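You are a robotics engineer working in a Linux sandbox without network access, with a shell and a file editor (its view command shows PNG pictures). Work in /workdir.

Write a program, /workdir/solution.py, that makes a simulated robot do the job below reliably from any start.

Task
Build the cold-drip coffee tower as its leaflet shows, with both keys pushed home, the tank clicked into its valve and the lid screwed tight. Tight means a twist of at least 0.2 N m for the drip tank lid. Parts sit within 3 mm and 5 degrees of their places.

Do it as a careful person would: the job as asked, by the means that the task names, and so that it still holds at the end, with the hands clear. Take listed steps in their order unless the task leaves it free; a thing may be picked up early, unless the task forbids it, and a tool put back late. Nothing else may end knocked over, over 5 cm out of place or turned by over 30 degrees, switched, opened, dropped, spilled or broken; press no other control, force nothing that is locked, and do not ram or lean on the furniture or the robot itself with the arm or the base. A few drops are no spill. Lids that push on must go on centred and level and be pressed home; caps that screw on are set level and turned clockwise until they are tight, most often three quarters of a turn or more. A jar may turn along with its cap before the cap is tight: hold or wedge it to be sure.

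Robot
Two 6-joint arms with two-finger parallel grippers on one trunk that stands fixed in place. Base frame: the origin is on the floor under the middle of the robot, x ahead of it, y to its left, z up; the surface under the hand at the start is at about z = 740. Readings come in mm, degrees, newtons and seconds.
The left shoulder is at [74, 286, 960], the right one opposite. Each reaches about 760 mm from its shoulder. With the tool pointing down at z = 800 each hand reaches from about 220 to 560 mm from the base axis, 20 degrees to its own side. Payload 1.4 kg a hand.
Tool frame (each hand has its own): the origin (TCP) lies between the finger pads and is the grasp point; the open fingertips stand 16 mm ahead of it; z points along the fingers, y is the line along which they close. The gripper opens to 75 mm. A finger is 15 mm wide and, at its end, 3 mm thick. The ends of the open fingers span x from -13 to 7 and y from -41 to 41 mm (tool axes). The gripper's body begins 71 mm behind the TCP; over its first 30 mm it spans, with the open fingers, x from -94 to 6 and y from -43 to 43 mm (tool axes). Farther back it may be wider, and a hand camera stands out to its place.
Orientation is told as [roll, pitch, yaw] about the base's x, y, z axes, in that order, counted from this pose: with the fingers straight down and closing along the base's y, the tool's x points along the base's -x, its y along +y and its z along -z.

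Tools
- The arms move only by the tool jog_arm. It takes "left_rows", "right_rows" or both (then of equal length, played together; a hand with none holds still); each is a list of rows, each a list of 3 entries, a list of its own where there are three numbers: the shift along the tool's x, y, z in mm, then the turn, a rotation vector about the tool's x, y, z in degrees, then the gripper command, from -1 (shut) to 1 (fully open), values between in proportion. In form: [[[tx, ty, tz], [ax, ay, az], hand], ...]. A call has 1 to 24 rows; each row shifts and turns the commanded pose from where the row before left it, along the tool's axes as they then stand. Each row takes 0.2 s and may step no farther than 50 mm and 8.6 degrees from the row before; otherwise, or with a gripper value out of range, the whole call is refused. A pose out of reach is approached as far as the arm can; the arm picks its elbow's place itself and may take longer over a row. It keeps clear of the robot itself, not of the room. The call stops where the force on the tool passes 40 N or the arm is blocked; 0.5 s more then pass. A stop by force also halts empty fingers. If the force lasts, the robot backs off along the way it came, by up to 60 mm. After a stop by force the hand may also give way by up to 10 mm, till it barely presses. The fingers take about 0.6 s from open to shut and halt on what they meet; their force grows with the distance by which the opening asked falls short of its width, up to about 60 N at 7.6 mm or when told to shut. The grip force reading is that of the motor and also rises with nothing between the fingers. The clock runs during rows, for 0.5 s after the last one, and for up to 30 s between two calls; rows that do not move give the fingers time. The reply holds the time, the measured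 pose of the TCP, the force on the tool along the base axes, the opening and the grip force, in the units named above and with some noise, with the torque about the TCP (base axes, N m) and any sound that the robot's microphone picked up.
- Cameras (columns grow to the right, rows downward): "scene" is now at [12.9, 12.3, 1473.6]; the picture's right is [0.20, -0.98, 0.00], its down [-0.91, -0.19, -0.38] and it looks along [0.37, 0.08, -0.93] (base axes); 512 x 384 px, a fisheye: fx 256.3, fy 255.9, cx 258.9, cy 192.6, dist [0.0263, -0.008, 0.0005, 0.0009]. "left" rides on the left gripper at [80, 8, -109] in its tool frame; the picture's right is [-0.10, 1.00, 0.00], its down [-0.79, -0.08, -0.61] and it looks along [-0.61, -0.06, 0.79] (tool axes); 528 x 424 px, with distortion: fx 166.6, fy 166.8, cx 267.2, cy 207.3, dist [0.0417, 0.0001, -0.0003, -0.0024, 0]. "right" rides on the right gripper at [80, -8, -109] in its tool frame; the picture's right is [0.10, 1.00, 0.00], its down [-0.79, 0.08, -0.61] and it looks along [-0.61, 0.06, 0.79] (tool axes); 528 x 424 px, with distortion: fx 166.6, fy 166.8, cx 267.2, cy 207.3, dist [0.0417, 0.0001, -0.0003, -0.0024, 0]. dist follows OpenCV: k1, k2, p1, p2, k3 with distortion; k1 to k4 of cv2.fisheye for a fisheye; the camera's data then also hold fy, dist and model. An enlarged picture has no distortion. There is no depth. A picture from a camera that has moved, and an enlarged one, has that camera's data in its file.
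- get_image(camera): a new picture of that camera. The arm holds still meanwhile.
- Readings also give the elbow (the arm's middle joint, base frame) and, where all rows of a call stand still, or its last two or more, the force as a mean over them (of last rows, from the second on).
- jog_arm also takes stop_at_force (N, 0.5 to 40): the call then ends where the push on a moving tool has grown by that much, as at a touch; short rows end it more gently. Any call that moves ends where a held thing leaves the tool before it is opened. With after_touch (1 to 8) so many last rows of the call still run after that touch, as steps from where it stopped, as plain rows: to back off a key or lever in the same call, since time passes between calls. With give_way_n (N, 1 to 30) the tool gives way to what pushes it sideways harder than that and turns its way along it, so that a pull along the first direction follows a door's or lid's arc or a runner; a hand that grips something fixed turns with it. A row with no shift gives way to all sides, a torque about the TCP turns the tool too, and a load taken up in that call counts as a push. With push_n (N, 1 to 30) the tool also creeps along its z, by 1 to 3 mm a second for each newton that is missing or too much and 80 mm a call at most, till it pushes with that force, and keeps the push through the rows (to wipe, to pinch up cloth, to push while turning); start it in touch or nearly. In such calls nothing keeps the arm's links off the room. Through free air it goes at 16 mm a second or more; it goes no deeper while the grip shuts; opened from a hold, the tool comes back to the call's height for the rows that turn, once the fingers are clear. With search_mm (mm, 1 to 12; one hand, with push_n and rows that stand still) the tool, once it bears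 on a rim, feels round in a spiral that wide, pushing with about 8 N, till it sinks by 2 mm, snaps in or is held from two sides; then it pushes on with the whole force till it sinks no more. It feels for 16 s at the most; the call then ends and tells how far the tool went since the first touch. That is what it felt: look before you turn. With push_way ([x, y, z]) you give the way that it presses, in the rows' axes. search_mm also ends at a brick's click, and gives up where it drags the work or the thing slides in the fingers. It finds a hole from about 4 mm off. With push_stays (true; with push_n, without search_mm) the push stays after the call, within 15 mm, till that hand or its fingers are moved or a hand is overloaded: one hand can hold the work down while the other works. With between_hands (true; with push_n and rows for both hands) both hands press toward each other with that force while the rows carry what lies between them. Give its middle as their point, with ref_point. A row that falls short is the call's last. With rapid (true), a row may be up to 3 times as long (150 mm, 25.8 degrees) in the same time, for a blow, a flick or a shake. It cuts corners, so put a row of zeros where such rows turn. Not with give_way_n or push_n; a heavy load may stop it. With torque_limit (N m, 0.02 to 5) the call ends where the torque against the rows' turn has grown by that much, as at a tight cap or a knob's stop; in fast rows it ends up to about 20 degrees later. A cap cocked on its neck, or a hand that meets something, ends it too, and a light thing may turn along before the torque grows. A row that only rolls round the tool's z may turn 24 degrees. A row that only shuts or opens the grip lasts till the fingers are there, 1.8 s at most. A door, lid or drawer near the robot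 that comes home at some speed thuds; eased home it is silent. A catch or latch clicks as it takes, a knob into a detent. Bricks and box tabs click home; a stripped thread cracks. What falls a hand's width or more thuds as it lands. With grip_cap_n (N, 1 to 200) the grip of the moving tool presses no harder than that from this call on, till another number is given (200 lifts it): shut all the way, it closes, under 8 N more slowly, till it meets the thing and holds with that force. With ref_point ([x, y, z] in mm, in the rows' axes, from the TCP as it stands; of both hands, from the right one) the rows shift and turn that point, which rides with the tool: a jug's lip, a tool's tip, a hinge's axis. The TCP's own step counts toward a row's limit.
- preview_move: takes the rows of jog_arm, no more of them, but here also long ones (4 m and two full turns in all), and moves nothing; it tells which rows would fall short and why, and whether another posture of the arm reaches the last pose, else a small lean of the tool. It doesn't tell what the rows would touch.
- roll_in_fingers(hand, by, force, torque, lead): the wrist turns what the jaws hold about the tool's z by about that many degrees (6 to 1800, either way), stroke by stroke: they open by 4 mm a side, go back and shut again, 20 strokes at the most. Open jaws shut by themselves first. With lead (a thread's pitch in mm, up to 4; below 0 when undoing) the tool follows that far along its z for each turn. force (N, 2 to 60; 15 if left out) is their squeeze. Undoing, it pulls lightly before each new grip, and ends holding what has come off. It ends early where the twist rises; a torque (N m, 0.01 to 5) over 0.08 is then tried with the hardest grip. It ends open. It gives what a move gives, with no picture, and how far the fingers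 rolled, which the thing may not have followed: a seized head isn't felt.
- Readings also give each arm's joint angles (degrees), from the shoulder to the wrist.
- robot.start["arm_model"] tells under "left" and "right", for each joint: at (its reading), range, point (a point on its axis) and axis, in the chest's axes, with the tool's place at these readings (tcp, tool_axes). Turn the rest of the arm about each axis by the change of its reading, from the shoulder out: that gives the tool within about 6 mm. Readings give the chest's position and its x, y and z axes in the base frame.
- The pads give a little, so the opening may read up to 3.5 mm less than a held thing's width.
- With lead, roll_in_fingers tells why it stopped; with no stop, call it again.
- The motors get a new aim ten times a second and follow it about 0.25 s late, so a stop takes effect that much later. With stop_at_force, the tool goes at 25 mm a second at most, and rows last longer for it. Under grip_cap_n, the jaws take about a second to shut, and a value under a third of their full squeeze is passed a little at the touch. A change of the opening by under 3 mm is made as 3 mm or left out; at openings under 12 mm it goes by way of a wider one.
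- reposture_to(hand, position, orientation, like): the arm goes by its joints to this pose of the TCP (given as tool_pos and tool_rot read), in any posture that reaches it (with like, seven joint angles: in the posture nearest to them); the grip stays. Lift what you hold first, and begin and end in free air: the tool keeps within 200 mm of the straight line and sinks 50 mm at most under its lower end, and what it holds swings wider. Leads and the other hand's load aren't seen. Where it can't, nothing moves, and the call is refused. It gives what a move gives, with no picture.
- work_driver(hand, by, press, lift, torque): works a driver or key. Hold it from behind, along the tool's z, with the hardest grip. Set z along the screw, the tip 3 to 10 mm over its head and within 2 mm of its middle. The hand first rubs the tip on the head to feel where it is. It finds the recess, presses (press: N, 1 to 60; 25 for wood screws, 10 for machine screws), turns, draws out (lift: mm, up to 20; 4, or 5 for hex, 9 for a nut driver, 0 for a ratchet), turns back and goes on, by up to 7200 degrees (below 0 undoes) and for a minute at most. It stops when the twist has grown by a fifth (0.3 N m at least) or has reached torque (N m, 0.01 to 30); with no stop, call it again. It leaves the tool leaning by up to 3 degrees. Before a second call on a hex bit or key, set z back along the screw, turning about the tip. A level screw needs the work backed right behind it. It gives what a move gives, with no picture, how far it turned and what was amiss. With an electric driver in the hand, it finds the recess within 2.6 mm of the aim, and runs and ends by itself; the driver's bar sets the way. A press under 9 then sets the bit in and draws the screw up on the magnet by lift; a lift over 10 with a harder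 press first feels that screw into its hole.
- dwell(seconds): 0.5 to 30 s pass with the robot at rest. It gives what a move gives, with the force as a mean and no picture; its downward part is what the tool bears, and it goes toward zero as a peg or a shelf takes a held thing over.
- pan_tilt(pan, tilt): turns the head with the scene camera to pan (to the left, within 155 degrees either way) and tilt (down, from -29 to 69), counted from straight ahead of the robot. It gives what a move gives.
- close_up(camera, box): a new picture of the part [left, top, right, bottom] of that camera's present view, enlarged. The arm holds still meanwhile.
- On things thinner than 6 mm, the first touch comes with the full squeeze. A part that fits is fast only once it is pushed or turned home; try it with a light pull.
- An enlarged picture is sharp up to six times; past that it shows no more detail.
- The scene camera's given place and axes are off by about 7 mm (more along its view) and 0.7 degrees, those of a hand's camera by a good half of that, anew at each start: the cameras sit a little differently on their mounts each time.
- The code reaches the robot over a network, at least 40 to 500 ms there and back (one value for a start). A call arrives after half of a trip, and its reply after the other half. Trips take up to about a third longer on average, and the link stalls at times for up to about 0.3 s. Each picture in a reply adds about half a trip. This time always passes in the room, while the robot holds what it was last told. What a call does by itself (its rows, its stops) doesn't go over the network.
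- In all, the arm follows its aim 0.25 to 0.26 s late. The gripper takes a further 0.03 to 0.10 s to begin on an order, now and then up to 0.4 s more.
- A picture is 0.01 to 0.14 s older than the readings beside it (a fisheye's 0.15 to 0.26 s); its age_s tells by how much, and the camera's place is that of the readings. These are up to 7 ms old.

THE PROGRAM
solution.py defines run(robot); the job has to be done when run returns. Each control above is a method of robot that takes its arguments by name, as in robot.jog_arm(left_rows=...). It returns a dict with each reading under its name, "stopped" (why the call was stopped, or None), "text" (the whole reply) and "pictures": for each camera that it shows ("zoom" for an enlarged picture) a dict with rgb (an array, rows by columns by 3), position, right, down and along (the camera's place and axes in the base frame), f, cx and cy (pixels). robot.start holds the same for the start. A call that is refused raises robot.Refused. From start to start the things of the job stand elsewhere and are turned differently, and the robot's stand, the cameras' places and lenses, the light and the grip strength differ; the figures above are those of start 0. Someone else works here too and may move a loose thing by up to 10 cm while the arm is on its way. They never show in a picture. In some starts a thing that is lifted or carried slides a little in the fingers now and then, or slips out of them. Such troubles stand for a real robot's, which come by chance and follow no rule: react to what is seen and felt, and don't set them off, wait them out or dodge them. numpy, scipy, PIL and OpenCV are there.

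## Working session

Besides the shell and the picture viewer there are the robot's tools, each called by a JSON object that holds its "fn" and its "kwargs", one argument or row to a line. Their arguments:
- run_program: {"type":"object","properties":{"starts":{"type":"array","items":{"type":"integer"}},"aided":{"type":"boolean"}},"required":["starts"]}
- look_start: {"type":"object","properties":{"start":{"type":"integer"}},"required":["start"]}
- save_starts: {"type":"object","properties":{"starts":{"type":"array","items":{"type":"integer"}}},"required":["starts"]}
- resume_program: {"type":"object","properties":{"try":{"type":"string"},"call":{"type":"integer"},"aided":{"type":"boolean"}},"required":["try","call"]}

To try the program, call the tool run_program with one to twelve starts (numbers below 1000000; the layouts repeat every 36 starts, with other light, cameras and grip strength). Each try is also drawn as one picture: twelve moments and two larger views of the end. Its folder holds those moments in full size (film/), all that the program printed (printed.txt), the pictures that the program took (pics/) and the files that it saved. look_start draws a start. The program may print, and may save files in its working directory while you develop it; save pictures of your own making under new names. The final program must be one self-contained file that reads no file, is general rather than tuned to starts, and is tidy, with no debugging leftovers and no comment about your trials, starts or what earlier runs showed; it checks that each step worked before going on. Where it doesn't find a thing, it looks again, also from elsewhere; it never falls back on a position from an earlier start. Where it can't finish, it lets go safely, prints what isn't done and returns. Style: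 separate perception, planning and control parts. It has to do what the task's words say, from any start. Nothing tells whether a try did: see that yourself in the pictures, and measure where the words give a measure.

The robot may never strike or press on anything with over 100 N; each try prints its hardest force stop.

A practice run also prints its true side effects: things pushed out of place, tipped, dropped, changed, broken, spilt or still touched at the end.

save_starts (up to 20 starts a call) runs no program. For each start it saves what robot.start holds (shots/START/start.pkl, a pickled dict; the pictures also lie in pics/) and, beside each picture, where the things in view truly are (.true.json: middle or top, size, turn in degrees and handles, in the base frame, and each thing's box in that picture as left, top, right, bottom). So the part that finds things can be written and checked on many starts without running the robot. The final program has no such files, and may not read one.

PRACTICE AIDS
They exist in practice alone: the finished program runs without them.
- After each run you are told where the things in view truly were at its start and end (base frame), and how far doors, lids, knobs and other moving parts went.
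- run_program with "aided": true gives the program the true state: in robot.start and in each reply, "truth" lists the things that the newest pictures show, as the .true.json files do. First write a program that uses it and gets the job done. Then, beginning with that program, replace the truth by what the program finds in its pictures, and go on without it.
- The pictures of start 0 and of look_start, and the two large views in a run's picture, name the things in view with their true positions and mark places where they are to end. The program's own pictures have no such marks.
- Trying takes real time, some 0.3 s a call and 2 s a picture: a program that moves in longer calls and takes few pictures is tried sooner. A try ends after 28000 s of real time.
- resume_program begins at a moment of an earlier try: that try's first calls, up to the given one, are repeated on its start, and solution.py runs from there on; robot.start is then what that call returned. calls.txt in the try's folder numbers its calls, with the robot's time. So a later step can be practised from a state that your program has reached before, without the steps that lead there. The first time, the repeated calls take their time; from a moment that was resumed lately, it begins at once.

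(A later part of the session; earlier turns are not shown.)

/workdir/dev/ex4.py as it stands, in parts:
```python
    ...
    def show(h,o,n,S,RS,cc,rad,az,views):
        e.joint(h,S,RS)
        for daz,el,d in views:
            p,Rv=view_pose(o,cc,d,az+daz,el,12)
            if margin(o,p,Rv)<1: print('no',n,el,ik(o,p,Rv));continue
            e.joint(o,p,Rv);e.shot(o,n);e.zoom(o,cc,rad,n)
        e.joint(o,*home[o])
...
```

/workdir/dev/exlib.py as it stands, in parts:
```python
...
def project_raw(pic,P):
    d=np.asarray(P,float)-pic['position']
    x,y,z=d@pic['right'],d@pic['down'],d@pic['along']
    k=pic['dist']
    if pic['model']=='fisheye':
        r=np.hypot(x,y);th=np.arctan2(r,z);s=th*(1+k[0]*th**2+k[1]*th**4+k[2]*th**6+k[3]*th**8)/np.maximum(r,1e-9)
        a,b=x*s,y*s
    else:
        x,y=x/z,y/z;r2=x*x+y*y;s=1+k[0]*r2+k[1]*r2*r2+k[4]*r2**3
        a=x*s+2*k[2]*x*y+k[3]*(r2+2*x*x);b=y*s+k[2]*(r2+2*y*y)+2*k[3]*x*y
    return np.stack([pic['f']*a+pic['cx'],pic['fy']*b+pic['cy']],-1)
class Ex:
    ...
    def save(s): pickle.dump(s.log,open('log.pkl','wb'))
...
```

View /tmp/m.png

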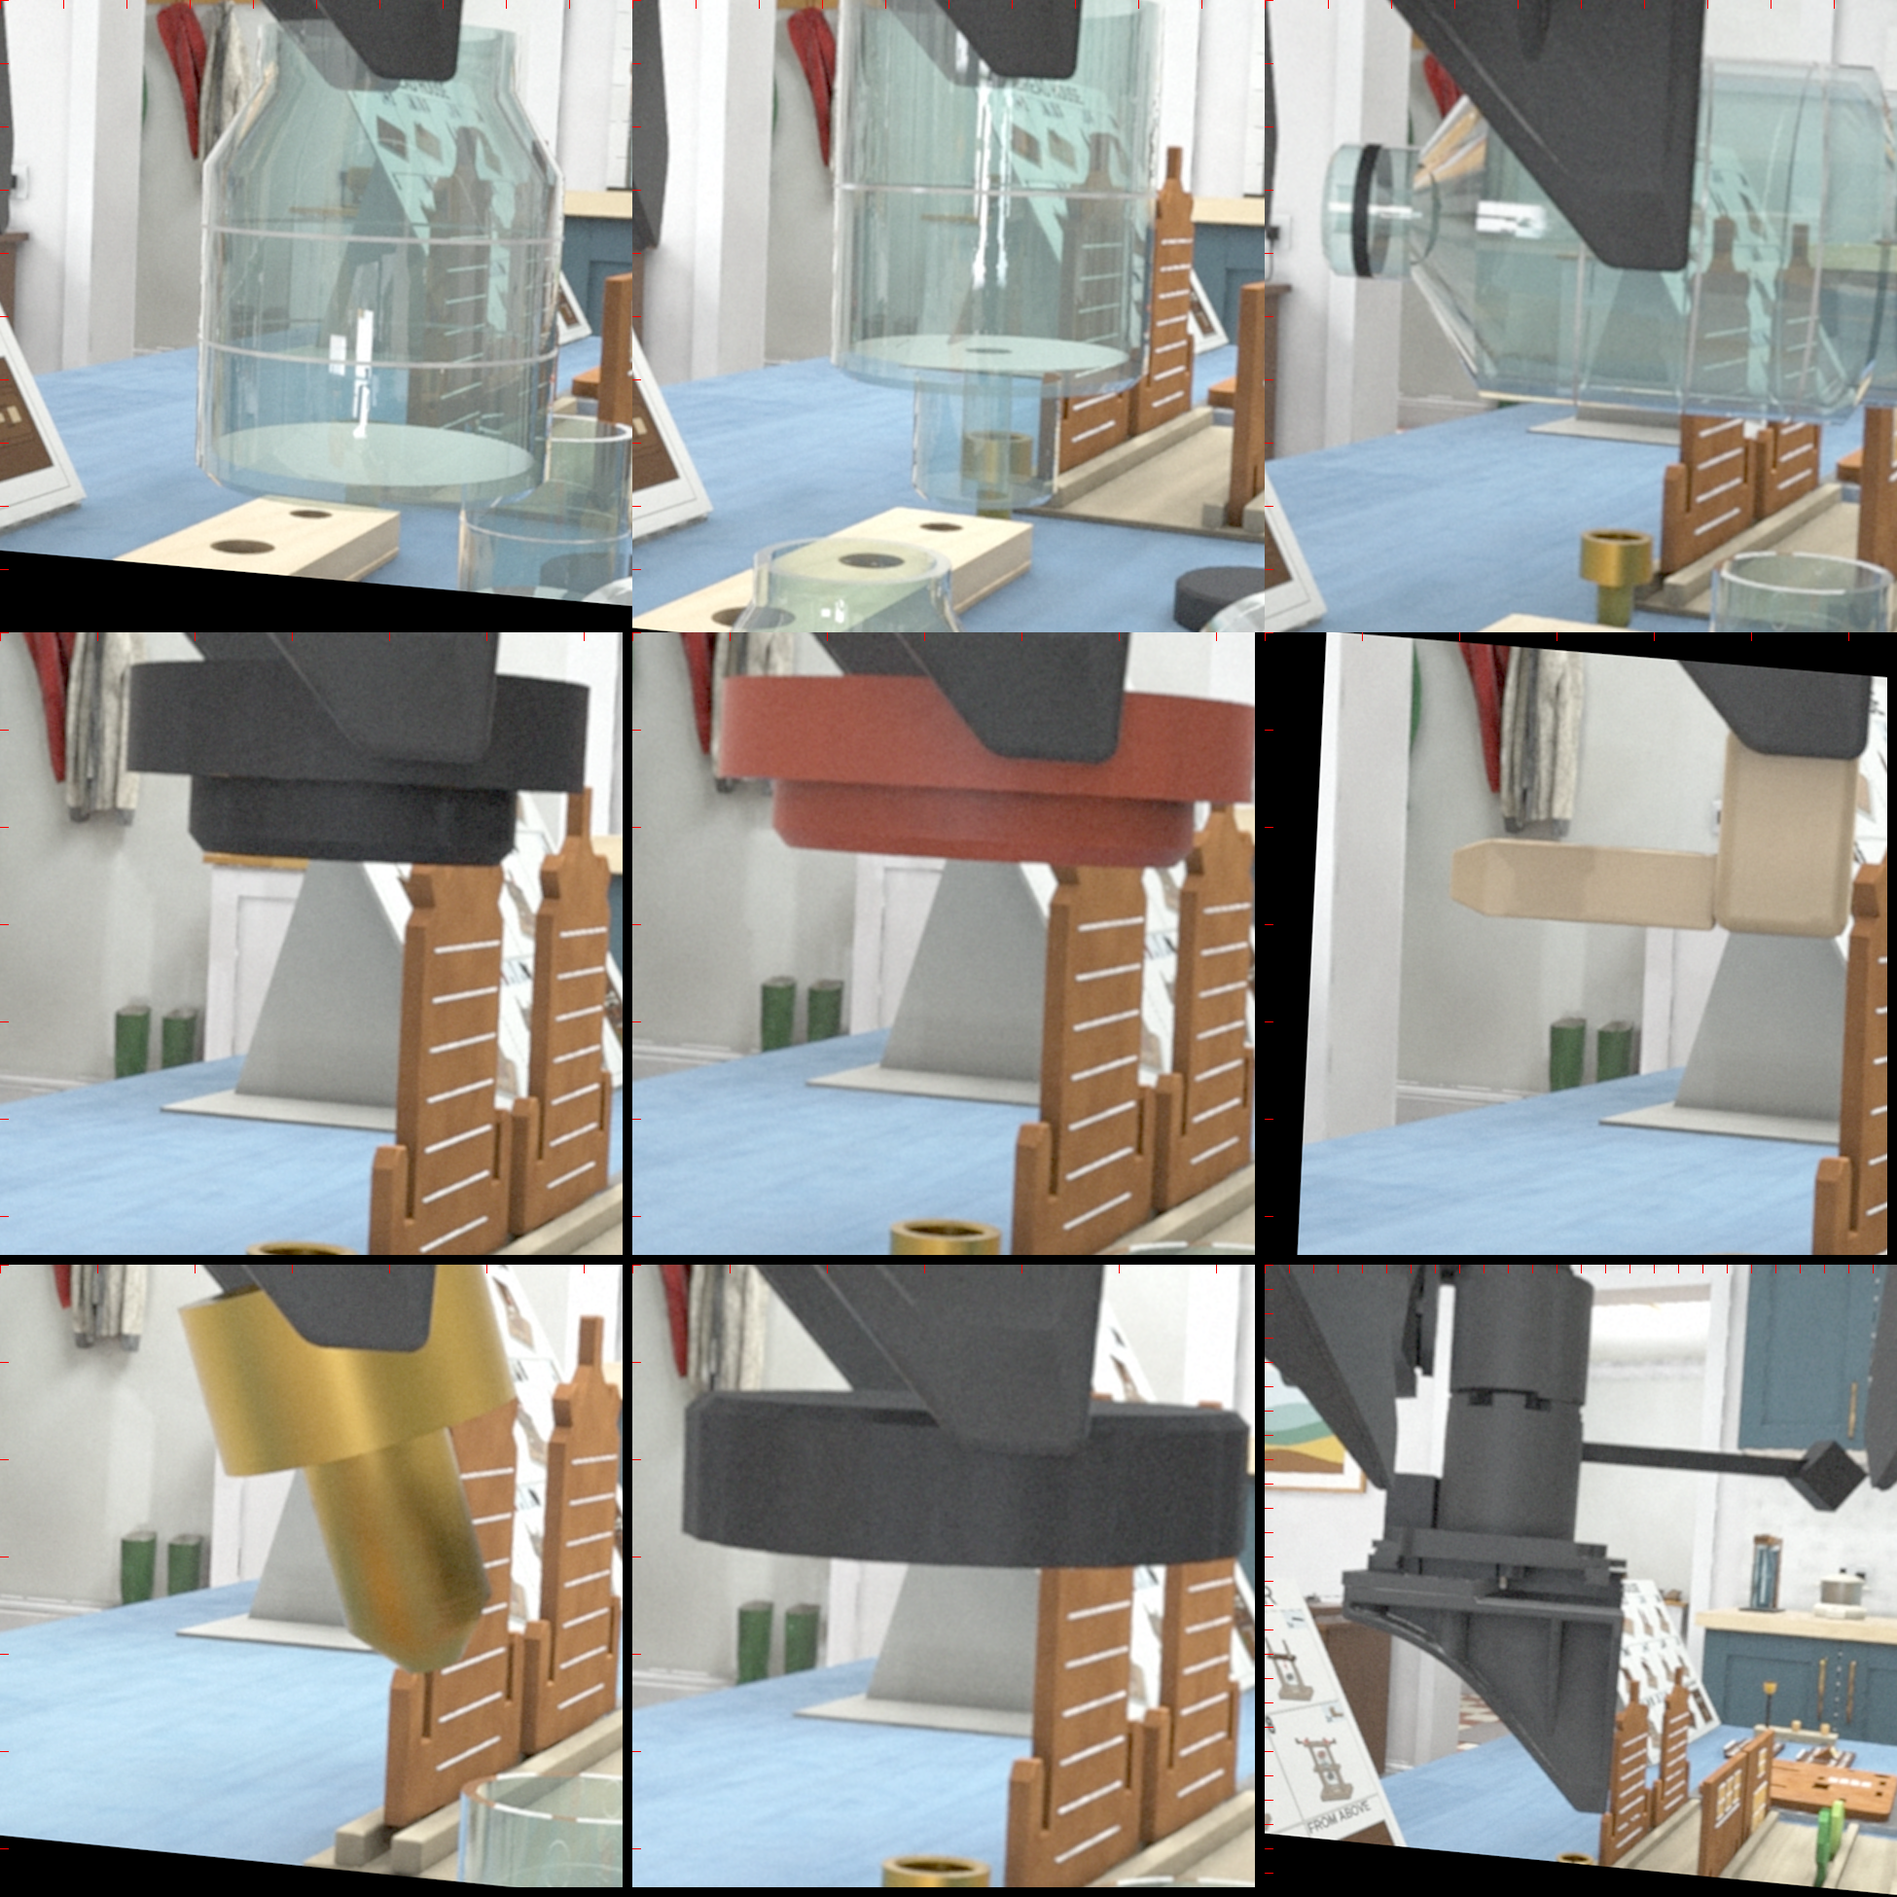

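```bash
mkdir -p /workdir/src; cd /workdir/src; cat > 00_head.py <<'EOF'
"""Builds the cold-drip coffee tower with two arms.

The file has five parts: geometry, models (the parts and the robot), perception,
planning and control. Lengths are in mm, angles in degrees, forces in newtons.
"""
import itertools

import cv2
import numpy as np
from scipy.spatial import ConvexHull
from scipy.spatial.transform import Rotation

EOF
cat > 10_geometry.py <<'EOF'

# =============================================================================
# Geometry
# =============================================================================

X, Y, Z = np.eye(3)


def unit(v):
    v = np.asarray(v, float)
    return v / np.maximum(np.linalg.norm(v, axis=-1, keepdims=True), 1e-12)


def norm(v):
    return float(np.linalg.norm(v))


def wrap(angle):
    return (angle + 180.0) % 360.0 - 180.0


def sind(angle):
    return np.sin(np.radians(angle))


def cosd(angle):
    return np.cos(np.radians(angle))


def azimuth(v):
    return float(np.degrees(np.arctan2(v[1], v[0])))


def angle_between(a, b):
    return float(np.degrees(np.arccos(np.clip(unit(a) @ unit(b), -1.0, 1.0))))


def rot(vector):
    return Rotation.from_rotvec(np.asarray(vector, float), degrees=True).as_matrix()


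def rotvec(R):
    return Rotation.from_matrix(R).as_rotvec(degrees=True)


def rx(angle):
    c, s = cosd(angle), sind(angle)
    return np.array([[1.0, 0.0, 0.0], [0.0, c, -s], [0.0, s, c]])


def ry(angle):
    c, s = cosd(angle), sind(angle)
    return np.array([[c, 0.0, s], [0.0, 1.0, 0.0], [-s, 0.0, c]])


def rz(angle):
    c, s = cosd(angle), sind(angle)
    return np.array([[c, -s, 0.0], [s, c, 0.0], [0.0, 0.0, 1.0]])


def turn_onto(a, b):
    """The least rotation that takes direction a to direction b."""
    axis = np.cross(a, b)
    if norm(axis) < 1e-9:
        axis = np.cross(a, X if abs(a[0]) < 0.9 else Y)
    return rot(unit(axis) * angle_between(a, b))


class Pose:
    """A place p and axes R (as columns)."""

    def __init__(self, p=(0.0, 0.0, 0.0), R=None):
        self.p = np.array(p, float)
        self.R = np.eye(3) if R is None else np.array(R, float)

    def __matmul__(self, other):
        return Pose(self.p + self.R @ other.p, self.R @ other.R)

    def __call__(self, points):
        return np.asarray(points, float) @ self.R.T + self.p

    def local(self, points):
        return (np.asarray(points, float) - self.p) @ self.R

    def inv(self):
        return Pose(-self.R.T @ self.p, self.R.T)

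    def shifted(self, shift):
        return Pose(self.p + shift, self.R)

    def turned(self, R, about):
        return Pose(about + R @ (self.p - about), R @ self.R)

    def stepped(self, step):
        """This pose after a shift and a turn (six numbers) in its own axes."""
        return self @ Pose(step[:3], rot(step[3:]))

    def step_to(self, other):
        return np.r_[self.local(other.p), rotvec(self.R.T @ other.R)]

    def toward(self, other, share):
        return self.stepped(self.step_to(other) * share)


class Solid:
    """A convex body: the points x with normals @ x <= offsets."""

    def __init__(self, corners):
        corners = np.asarray(corners, float)
        planes = np.unique(ConvexHull(corners).equations.round(5), axis=0)
        self.normals, self.offsets = planes[:, :3], -planes[:, 3]
        self.corners = corners
        self.middle = (corners.min(0) + corners.max(0)) / 2
        self.radius = np.linalg.norm(corners - self.middle, axis=1).max()

    def distance(self, points):
        return (points @ self.normals.T - self.offsets).max(-1)

    def hides(self, eye, points, grow):
        """Whether the body, grown by so much, lies between the eye and each point."""
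        room = self.offsets + grow - self.normals @ eye
        rate = (points - eye) @ self.normals.T
        rate = np.where(np.abs(rate) < 1e-9, 1e-9, rate)
        t = room / rate
        enter = np.where(rate < 0, t, 0.0).max(1)
        leave = np.where(rate > 0, t, 1.0).min(1)
        return np.maximum(enter, 0.0) < np.minimum(leave, 1.0)


def box(x, y, z):
    return Solid(list(itertools.product(x, y, z)))


def drum(*levels):
    """A round solid from its (radius, z) levels."""
    angles = np.arange(16) * 22.5
    return Solid([(r * cosd(a), r * sind(a), z) for r, z in levels for a in angles])
EOF
cat > 20_shapes.py <<'EOF'


# =============================================================================
# Models: the parts
# =============================================================================

TABLE = 740.0
STEP_EDGE, WHITE_LINE = 0, 1


class Shape:
    """What a thing looks like (its edges) and what room it takes (its solids)."""

    def __init__(self, solids, glass=False, spacing=2.5):
        self.solids, self.glass, self.spacing = solids, glass, spacing
        self.corners = np.vstack([s.corners for s in solids])
        self.middle = (self.corners.min(0) + self.corners.max(0)) / 2
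        self.radius = np.linalg.norm(self.corners - self.middle, axis=1).max()
        self.samples = np.zeros((0, 13))
        self.flanks = []
        self.round = False

    def add(self, points, tangents, face_a, face_b, kind=STEP_EDGE):
        columns = np.broadcast_arrays(points, unit(tangents), unit(face_a), unit(face_b))
        self.samples = np.vstack([self.samples, np.c_[np.hstack(columns), np.full(len(points), kind)]])

    def along(self, a, b):
        count = max(1, round(norm(b - a) / self.spacing))
        return a + (b - a) * ((np.arange(count) + 0.5) / count)[:, None]

    def prism(self, outline, low, high, hole=False, pose=Pose(), faces=(1, -1)):
        """Adds the edges of an anticlockwise outline that runs from z = low to z = high."""
        outline = np.c_[np.asarray(outline, float), np.zeros(len(outline))]
        sides = np.roll(outline, -1, 0) - outline
        outward = unit(np.cross(sides, Z))
        for i, (corner, side, out) in enumerate(zip(outline, sides, outward)):
            for face in faces:
                start = corner + Z * (high if face > 0 else low)
                self.add(pose(self.along(start, start + side)), pose.R @ side, pose.R @ Z * face,
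                         pose.R @ (Z * face if hole else out))
            if not hole and np.cross(outward[i - 1], out)[2] > 0.6:
                self.add(pose(self.along(corner + Z * low, corner + Z * high)), pose.R @ Z,
                         pose.R @ outward[i - 1], pose.R @ out)
        return self

    def circle(self, radius, z, face_a, face_b, kind=STEP_EDGE):
        """Adds a circle round the z axis; the faces beside it are given as (outward, up)."""
        count = max(12, round(2 * np.pi * radius / self.spacing))
        angles = np.arange(count) * 360.0 / count
        out = np.c_[cosd(angles), sind(angles), np.zeros(count)]
        self.add(out * radius + Z * z, np.cross(Z, out), out * face_a[0] + Z * face_a[1],
                 out * face_b[0] + Z * face_b[1], kind)
        return self

    def lathe(self, profile):
        """Adds the edges of an outer profile of (radius, z) points, from the bottom up."""
        self.round = True
        profile = np.array([(0.0, profile[0][1])] + list(profile) + [(0.0, profile[-1][1])])
        runs = np.diff(profile, axis=0)
        faces = unit(np.c_[runs[:, 1], -runs[:, 0]])
        for i in range(1, len(profile) - 1):
            if runs[i - 1][0] * runs[i][1] - runs[i - 1][1] * runs[i][0] > 0:
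                self.circle(*profile[i], faces[i - 1], faces[i])
            if runs[i][1] > 2.5:
                self.flanks.append((self.along(profile[i], profile[i + 1]), faces[i]))
        return self

    def edges(self, eye):
        """Points, tangents and kinds of the edges that face an eye (in the shape's axes)."""
        s = self.samples
        sight = unit(eye - s[:, :3])
        s = s[np.maximum((sight * s[:, 6:9]).sum(1), (sight * s[:, 9:12]).sum(1)) > 0.04]
        points, tangents, kinds = [s[:, :3]], [s[:, 3:6]], [s[:, 12]]
        for levels, (out, up) in self.flanks:
            cosine = (out * levels[0, 0] - up * (eye[2] - levels[0, 1])) / max(out * norm(eye[:2]), 1e-6)
            if abs(cosine) > 0.95:
                continue
            for side in (-1, 1):
                radial = rz(azimuth(eye) + side * np.degrees(np.arccos(cosine))) @ X
                points.append(levels[:, :1] * radial + levels[:, 1:] * Z)
                tangents.append(np.tile(out * Z - up * radial, (len(levels), 1)))
                kinds.append(np.full(len(levels), STEP_EDGE))
        return np.vstack(points), np.vstack(tangents), np.concatenate(kinds)


def rectangle(length, width, x=0.0, y=0.0, corner=0.0):
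    points = []
    for k, (sx, sy) in enumerate(((1, 1), (-1, 1), (-1, -1), (1, -1))):
        for a in (90 * k + np.linspace(0, 90, 5) if corner else [0.0]):
            points.append((x + sx * (length / 2 - corner) + corner * cosd(a),
                           y + sy * (width / 2 - corner) + corner * sind(a)))
    return points


def mirrored(half):
    """An outline from its right half, listed from the bottom up."""
    return list(half) + [(-x, y) for x, y in reversed(half)]

EOF
cat > 40_fit.py <<'EOF'


# =============================================================================
# Perception: fitting the models to pictures
# =============================================================================

class Frame:
    """A pose within a parent frame; with a shape it is a body that pictures can show."""

    def __init__(self, pose, parent=None, shape=None, name=''):
        self.pose, self.parent, self.shape, self.name = pose, parent, shape, name

    def world(self):
        return self.pose if self.parent is None else self.parent.world() @ self.pose

    def chain(self):
        return [self] + ([] if self.parent is None else self.parent.chain())

    def put(self, world_pose):
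        self.pose = world_pose if self.parent is None else self.parent.world().inv() @ world_pose

    def attach(self, parent):
        world_pose = self.world()
        self.parent = parent
        self.put(world_pose)


class View:
    """An enlarged picture, free of distortion, and the frame of the camera that took it."""

    DIRECTIONS = 8

    def __init__(self, picture, camera):
        self.rgb, self.camera = picture['rgb'], camera
        self.f, self.centre = float(picture['f']), np.array([picture['cx'], picture['cy']], float)
        self.size = np.array(self.rgb.shape[1::-1])
        self.image = cv2.GaussianBlur(255 * (self.rgb.astype(np.float32) / 255) ** 0.8, (0, 0), 0.8)
        self.dx = cv2.Sobel(self.image, cv2.CV_32F, 1, 0) / 4
        self.dy = cv2.Sobel(self.image, cv2.CV_32F, 0, 1) / 4
        self.grain = max(0.6, float(np.percentile(np.sqrt((self.dx ** 2 + self.dy ** 2).sum(2)), 35)))
        self._distances = None

    def project(self, points):
        local = self.camera.world().local(points)
        return self.centre + self.f * local[..., :2] / np.maximum(local[..., 2:], 1.0)

    def inside(self, pixels, border=4):
        return ((pixels > border) & (pixels < self.size - 1 - border)).all(-1)

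    def distances(self):
        """For each direction, how far every pixel is from an edge that faces that way."""
        if self._distances is None:
            dx, dy = (cv2.GaussianBlur(d, (0, 0), 0.8) for d in (self.dx, self.dy))
            found = cv2.Canny((16 * dx).astype(np.int16), (16 * dy).astype(np.int16),
                              16 * 1.2 * self.grain, 16 * 2.2 * self.grain, L2gradient=True) > 0
            facing = np.arctan2(2 * (dx * dy).sum(2), (dx * dx - dy * dy).sum(2)) / (2 * np.pi)
            self._distances = np.stack([
                cv2.distanceTransform(
                    np.uint8(~(found & (np.abs((facing - k / self.DIRECTIONS + 0.5) % 1 - 0.5) < 0.1))),
                    cv2.DIST_L2, 3) for k in range(self.DIRECTIONS)])
        return self._distances

    def edge_offsets(self, pixels, normals, kinds, reach):
        """How far along its normal each pixel is from the likeliest edge, and how clear that is."""
        span = np.arange(-reach - 3.0, reach + 3.01, 0.5, dtype=np.float32)
        across = np.c_[-normals[:, 1], normals[:, 0]]
        profile = 0
        for side in (-2.4, -1.2, 0.0, 1.2, 2.4):
            at = np.float32((pixels + side * across)[:, None] + span[:, None] * normals[:, None])
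            profile = profile + cv2.remap(self.image, at[..., 0], at[..., 1], cv2.INTER_LINEAR,
                                          borderMode=cv2.BORDER_REPLICATE) / 5
        step = np.linalg.norm(profile[:, 7:-3] - profile[:, 3:-7], axis=2)
        red = profile[..., 0]
        line = 1.5 * (red[:, 5:-5] - (red[:, :-10] + red[:, 10:]) / 2 - np.abs(red[:, :-10] - red[:, 10:]) / 4)
        response = np.where(kinds[:, None] == WHITE_LINE, np.maximum(line, 0), step)
        before, peak, after = response[:, :-2], response[:, 1:-1], response[:, 2:]
        where = span[6:-6] + 0.25 * (before - after) / np.minimum(before - 2 * peak + after, -1e-6)
        clear = peak ** 2 / (peak ** 2 + (2.5 * self.grain) ** 2) * ((peak >= before) & (peak > after))
        worth = clear * (peak + 1e-6) ** 0.25 * np.exp(-0.5 * (span[6:-6] / (0.6 * reach)) ** 2)
        rows, best = np.arange(len(pixels)), worth.argmax(1)
        return np.clip(where[rows, best], -reach, reach), clear[rows, best]


def spread(*sigmas):
    """Columns that span how far a frame may be off: three shifts and three turns in its own axes."""
    return np.diag(np.array(sigmas, float))[:, np.array(sigmas) > 0]


class Fit:
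    """Moves the free frames until the bodies' edges lie on those of the pictures.

    free maps each frame to its spread; blockers are bodies that only hide things.
    """

    EDGE_NOISE = 1.5

    def __init__(self, views, bodies, free, blockers=()):
        self.views, self.bodies, self.free = list(views), list(bodies), dict(free)
        self.blockers = [b for b in dict.fromkeys(self.bodies + list(blockers)) if not b.shape.glass]
        self.start = {frame: frame.pose for frame in self.free}
        ends = np.cumsum([0] + [s.shape[1] for s in self.free.values()])
        self.slot = {frame: slice(a, b) for frame, a, b in zip(self.free, ends, ends[1:])}
        self.x = np.zeros(ends[-1])
        self.covariance = np.eye(ends[-1])
        self.support, self.seen, self.sets = {}, {}, []

    def apply(self, x):
        self.x = x
        for frame, columns in self.free.items():
            frame.pose = self.start[frame].stepped(columns @ x[self.slot[frame]])

    def collect(self):
        """Lists, for each picture and body, the edge samples that should show."""
        self.sets = []
        for view, body in itertools.product(self.views, self.bodies):
            eye, pose = view.camera.world().p, body.world()
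            points, tangents, kinds = body.shape.edges(pose.local(eye))
            world = pose(points)
            keep = np.flatnonzero(view.inside(view.project(world)) & (world[:, 2] > TABLE - 8)
                                  & (view.camera.world().local(world)[:, 2] > 25))
            for other in self.blockers:
                if len(keep):
                    keep = keep[~hidden(other, eye, world[keep], -0.7 if other is body else 0.3)]
            if len(keep):
                self.sets.append((view, body, points[keep], tangents[keep], kinds[keep]))

    def linearise(self, view, body, points, tangents):
        """Pixels and normals of edge samples, and how the pixels move with the unknowns."""
        pose, camera = body.world(), view.camera.world()
        world = pose(points)
        local = camera.local(world)
        depth = np.maximum(local[:, 2:], 1.0)
        lens = view.f / depth[:, :, None] * (camera.R.T[:2] - (local[:, :2] / depth)[:, :, None] * camera.R.T[2])
        along = unit((lens @ (tangents @ pose.R.T)[:, :, None])[..., 0])
        slopes = np.zeros((len(points), 2, len(self.x)))
        for sign, chain in ((1, body.chain()), (-1, view.camera.chain())):
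            for frame in chain:
                if frame in self.free:
                    at = frame.world()
                    swing = np.radians(np.cross((world - at.p)[:, None], lens))
                    slopes[:, :, self.slot[frame]] += sign * np.dstack([lens @ at.R, swing @ at.R]) @ self.free[frame]
        return view.centre + view.f * local[:, :2] / depth, np.c_[-along[:, 1], along[:, 0]], slopes

    def search(self, tries=1200):
        """Finds the rough answer by trying many at once, with ever sharper eyes."""
        self.collect()
        total = sum(len(s[2]) for s in self.sets)
        if total < 8:
            return self
        parts, every = [], max(1, total // 350)
        for view, body, points, tangents, _ in self.sets:
            pixels, normals, slopes = self.linearise(view, body, points[::every], tangents[::every])
            facing = np.round(np.arctan2(normals[:, 1], normals[:, 0]) / np.pi * view.DIRECTIONS)
            parts.append((view, np.float32(pixels), facing.astype(int) % view.DIRECTIONS, np.float32(slopes)))
        slopes = np.concatenate([p[3] for p in parts]).reshape(-1, len(self.x))
        power, axes = np.linalg.eigh(2 * slopes.T @ slopes / len(slopes))
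        swing = np.sqrt(np.maximum(power, 1e-9))
        random = np.random.default_rng(len(slopes))
        blur = float(np.clip(swing.max() / 4, 1.5, 9.0))
        steps = 1.2 * random.standard_normal((2 * tries, len(self.x))) * np.minimum(1, swing / blur) @ axes.T
        steps[0] = 0
        for level in range(7):
            score = -0.004 * ((self.x + steps) ** 2).sum(1)
            for view, pixels, facing, slope in parts:
                at = np.rint(pixels[:, :, None] + slope @ np.float32(steps.T)).astype(np.int32)
                far = view.distances()[facing[:, None], at[:, 1].clip(0, view.size[1] - 1),
                                       at[:, 0].clip(0, view.size[0] - 1)]
                score += (1 / (1 + (far / blur) ** 2)).sum(0) / (len(slopes) / 2)
            best = steps[np.argsort(-score)[:max(6, 60 >> level)]]
            jitter = random.standard_normal((tries, len(self.x))) * np.minimum(0.5, 0.8 * blur / swing) @ axes.T
            steps = np.vstack([best, best[random.integers(len(best), size=tries)]
                               + jitter * random.uniform(0.2, 1.0, (tries, 1))])
            blur = max(1.2, 0.65 * blur)
        self.apply(self.x + best[0])
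        return self

    def refine(self, reaches=(5, 4, 3, 2, 2)):
        """Least squares on the edges nearby; notes how well each body is borne out."""
        for turn, reach in enumerate(reaches):
            if turn in (0, 2):
                self.collect()
            if not self.sets:
                break
            rows = []
            for view, body, points, tangents, kinds in self.sets:
                pixels, normals, slopes = self.linearise(view, body, points, tangents)
                rows.append(((normals[:, :, None] * slopes).sum(1), *view.edge_offsets(pixels, normals, kinds, reach)))
            slopes, offsets, clear = (np.concatenate(c) for c in zip(*rows))
            step = np.zeros(len(self.x))
            for _ in range(4):
                weight = clear / (1 + ((offsets - slopes @ step) / (0.3 * reach)) ** 2) / self.EDGE_NOISE ** 2
                self.covariance = np.linalg.inv((slopes.T * weight) @ slopes + np.eye(len(step)))
                step = self.covariance @ (slopes.T @ (weight * offsets) - self.x)
            self.apply(self.x + step)
            hits = {body: [] for body in self.bodies}
            for (_, body, *_), (slope, offset, clarity) in zip(self.sets, rows):
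                hits[body] += list(clarity * (np.abs(offset - slope @ step) < 1.3))
            self.seen = {body: len(h) for body, h in hits.items()}
            self.support = {body: float(np.sum(h)) / (len(h) + 5) for body, h in hits.items()}
        return self

    def undo(self):
        self.apply(np.zeros(len(self.x)))


def hidden(body, eye, points, grow):
    """Which points a body hides from an eye."""
    pose = body.world()
    eye, points = pose.local(eye), pose.local(points)
    sight = unit(points - eye)
    result = np.zeros(len(points), bool)
    for solid in body.shape.solids:
        near = np.flatnonzero(np.linalg.norm(np.cross(sight, solid.middle - eye), axis=1) < solid.radius + 2)
        if len(near):
            result[near] |= solid.hides(eye, points[near], grow)
    return result
EOF
cd ..; cat > dev/dv.py <<'EOF'
# development helpers
import glob,pickle,sys,time,json,os
from PIL import Image, ImageDraw
def src(*names):
    return ''.join(open(f).read() for f in sorted(glob.glob('/workdir/src/*.py')) if not names or os.path.basename(f)[:2] in names)
def load(n): return pickle.load(open(glob.glob(f'/workdir/runs/{n}*/log.pkl')[0],'rb'))
def campose(p):
    import numpy as np
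    R=np.c_[p['right'],p['down'],p['along']];u,_,v=np.linalg.svd(R);return p['position'],u@v
def draw(fit,view,s=1.5,flip=False):
    import numpy as np, cv2
    im=cv2.resize(view.rgb,None,fx=s,fy=s,interpolation=cv2.INTER_CUBIC)
    fit.collect()
    for v,b,P,T,K in fit.sets:
        if v is not view: continue
        px,n,_=fit.linearise(v,b,P,T);o,c=v.edge_offsets(px,n,K,2)
        for q,oo,cc in zip(px,o,c):
            cv2.circle(im,tuple(int(x) for x in np.round(((q+0.5)*s-0.5)*16)),16,(0,255,0) if abs(oo)<1.3 and cc>0.4 else (255,0,0),-1,cv2.LINE_AA,4)
    return im[::-1,::-1] if flip else im
def sheet(ims,cols,out='/tmp/m.png'):
    w=max(i.shape[1] for i in ims);h=max(i.shape[0] for i in ims)
    M=Image.new('RGB',(w*cols,h*((len(ims)+cols-1)//cols)))
    for k,i in enumerate(ims): M.paste(Image.fromarray(i),(k%cols*w,k//cols*h))
    M.save(out)
EOF
cat > /tmp/a.py <<'EOF'
import sys;sys.path.insert(0,'/workdir/dev')
from dv import *
exec(src('00','10','20','40'))
np.set_printoptions(precision=2,suppress=True,linewidth=200)
L6,L8=load('006'),load('008')
def base():
    s=Shape([box((-97,97),(-60,60),(0,24)),box((-100,100),(-55,55),(0,24))])
    s.prism(rectangle(200,120,corner=8),2,24,faces=(1,))
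    return s
def shelf(w):
    s=Shape([box((-88,88),(-w/2,w/2),(0,10))]);s.prism(rectangle(180,w,corner=8),0,10,faces=(1,));return s
def upr():
    s=Shape([box((-20,20),(20,240),(-6,6))]);s.prism(mirrored([(20,0),(20,20),(28,20),(28,130),(20,130),(20,244),(12,244),(12,276)]),-6,6,faces=(1,));return s
def rect(view,pose,hx,hy,s):
    gx=(np.arange(int(2*hx*s))-hx*s)/s;gy=(np.arange(int(2*hy*s))-hy*s)/s
    P=pose(gx[None,:,None]*X-gy[:,None,None]*Y);uv=view.project(P).astype('f4')
    return cv2.remap(view.rgb,uv[...,0],uv[...,1],cv2.INTER_CUBIC)
ims=[]
for l,sh,pose,top in ((L6[1],base(),Pose([423,50,740],rz(-102)),Pose([0,0,24])),(L6[2],shelf(44),Pose([585,41,740],rz(103)),Pose([0,0,10])),(L6[3],shelf(58),Pose([465,399,748],rz(6)),Pose([0,0,10])),(L6[4],upr(),Pose([498,222,754],rz(-84))@Pose([0,-138,0]),Pose([0,138,6],rz(90)))):
    v=View(l['pic'],Frame(Pose(*campose(l['pic']))));b=Frame(pose,shape=sh)
    t=time.time();f=Fit([v],[b],{b:spread(10,10,8,1,1,2)}).search();t1=time.time();f.refine()
    print(pose.step_to(b.pose),f.support[b],f.seen[b],t1-t,time.time()-t1,v.grain)
    ims.append(rect(v,b.pose@top,145,35 if len(ims) else 35,6.5))
sheet(ims,1)
EOF
python3 /tmp/a.py
```

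```text
[  3.93 -11.73 -11.28  -0.73   0.    -0.09] 0.971389107082201 248 0.09601211547851562 0.006895780563354492 2.140641450881958
[  1.02  11.38 -14.13   0.57  -0.08   0.46] 0.9654561070033482 170 0.07035064697265625 0.005455970764160156 1.7837499380111694
[-10.66  -0.18 -13.18  -0.14   0.5   -0.09] 0.9516975280435328 182 0.06471419334411621 0.006039619445800781 1.705655813217163
[ -0.16 -10.09 -13.16  -0.66  -0.31  -0.24] 0.6763798014322917 295 0.07370138168334961 0.007846355438232422 2.4125375747680664
```

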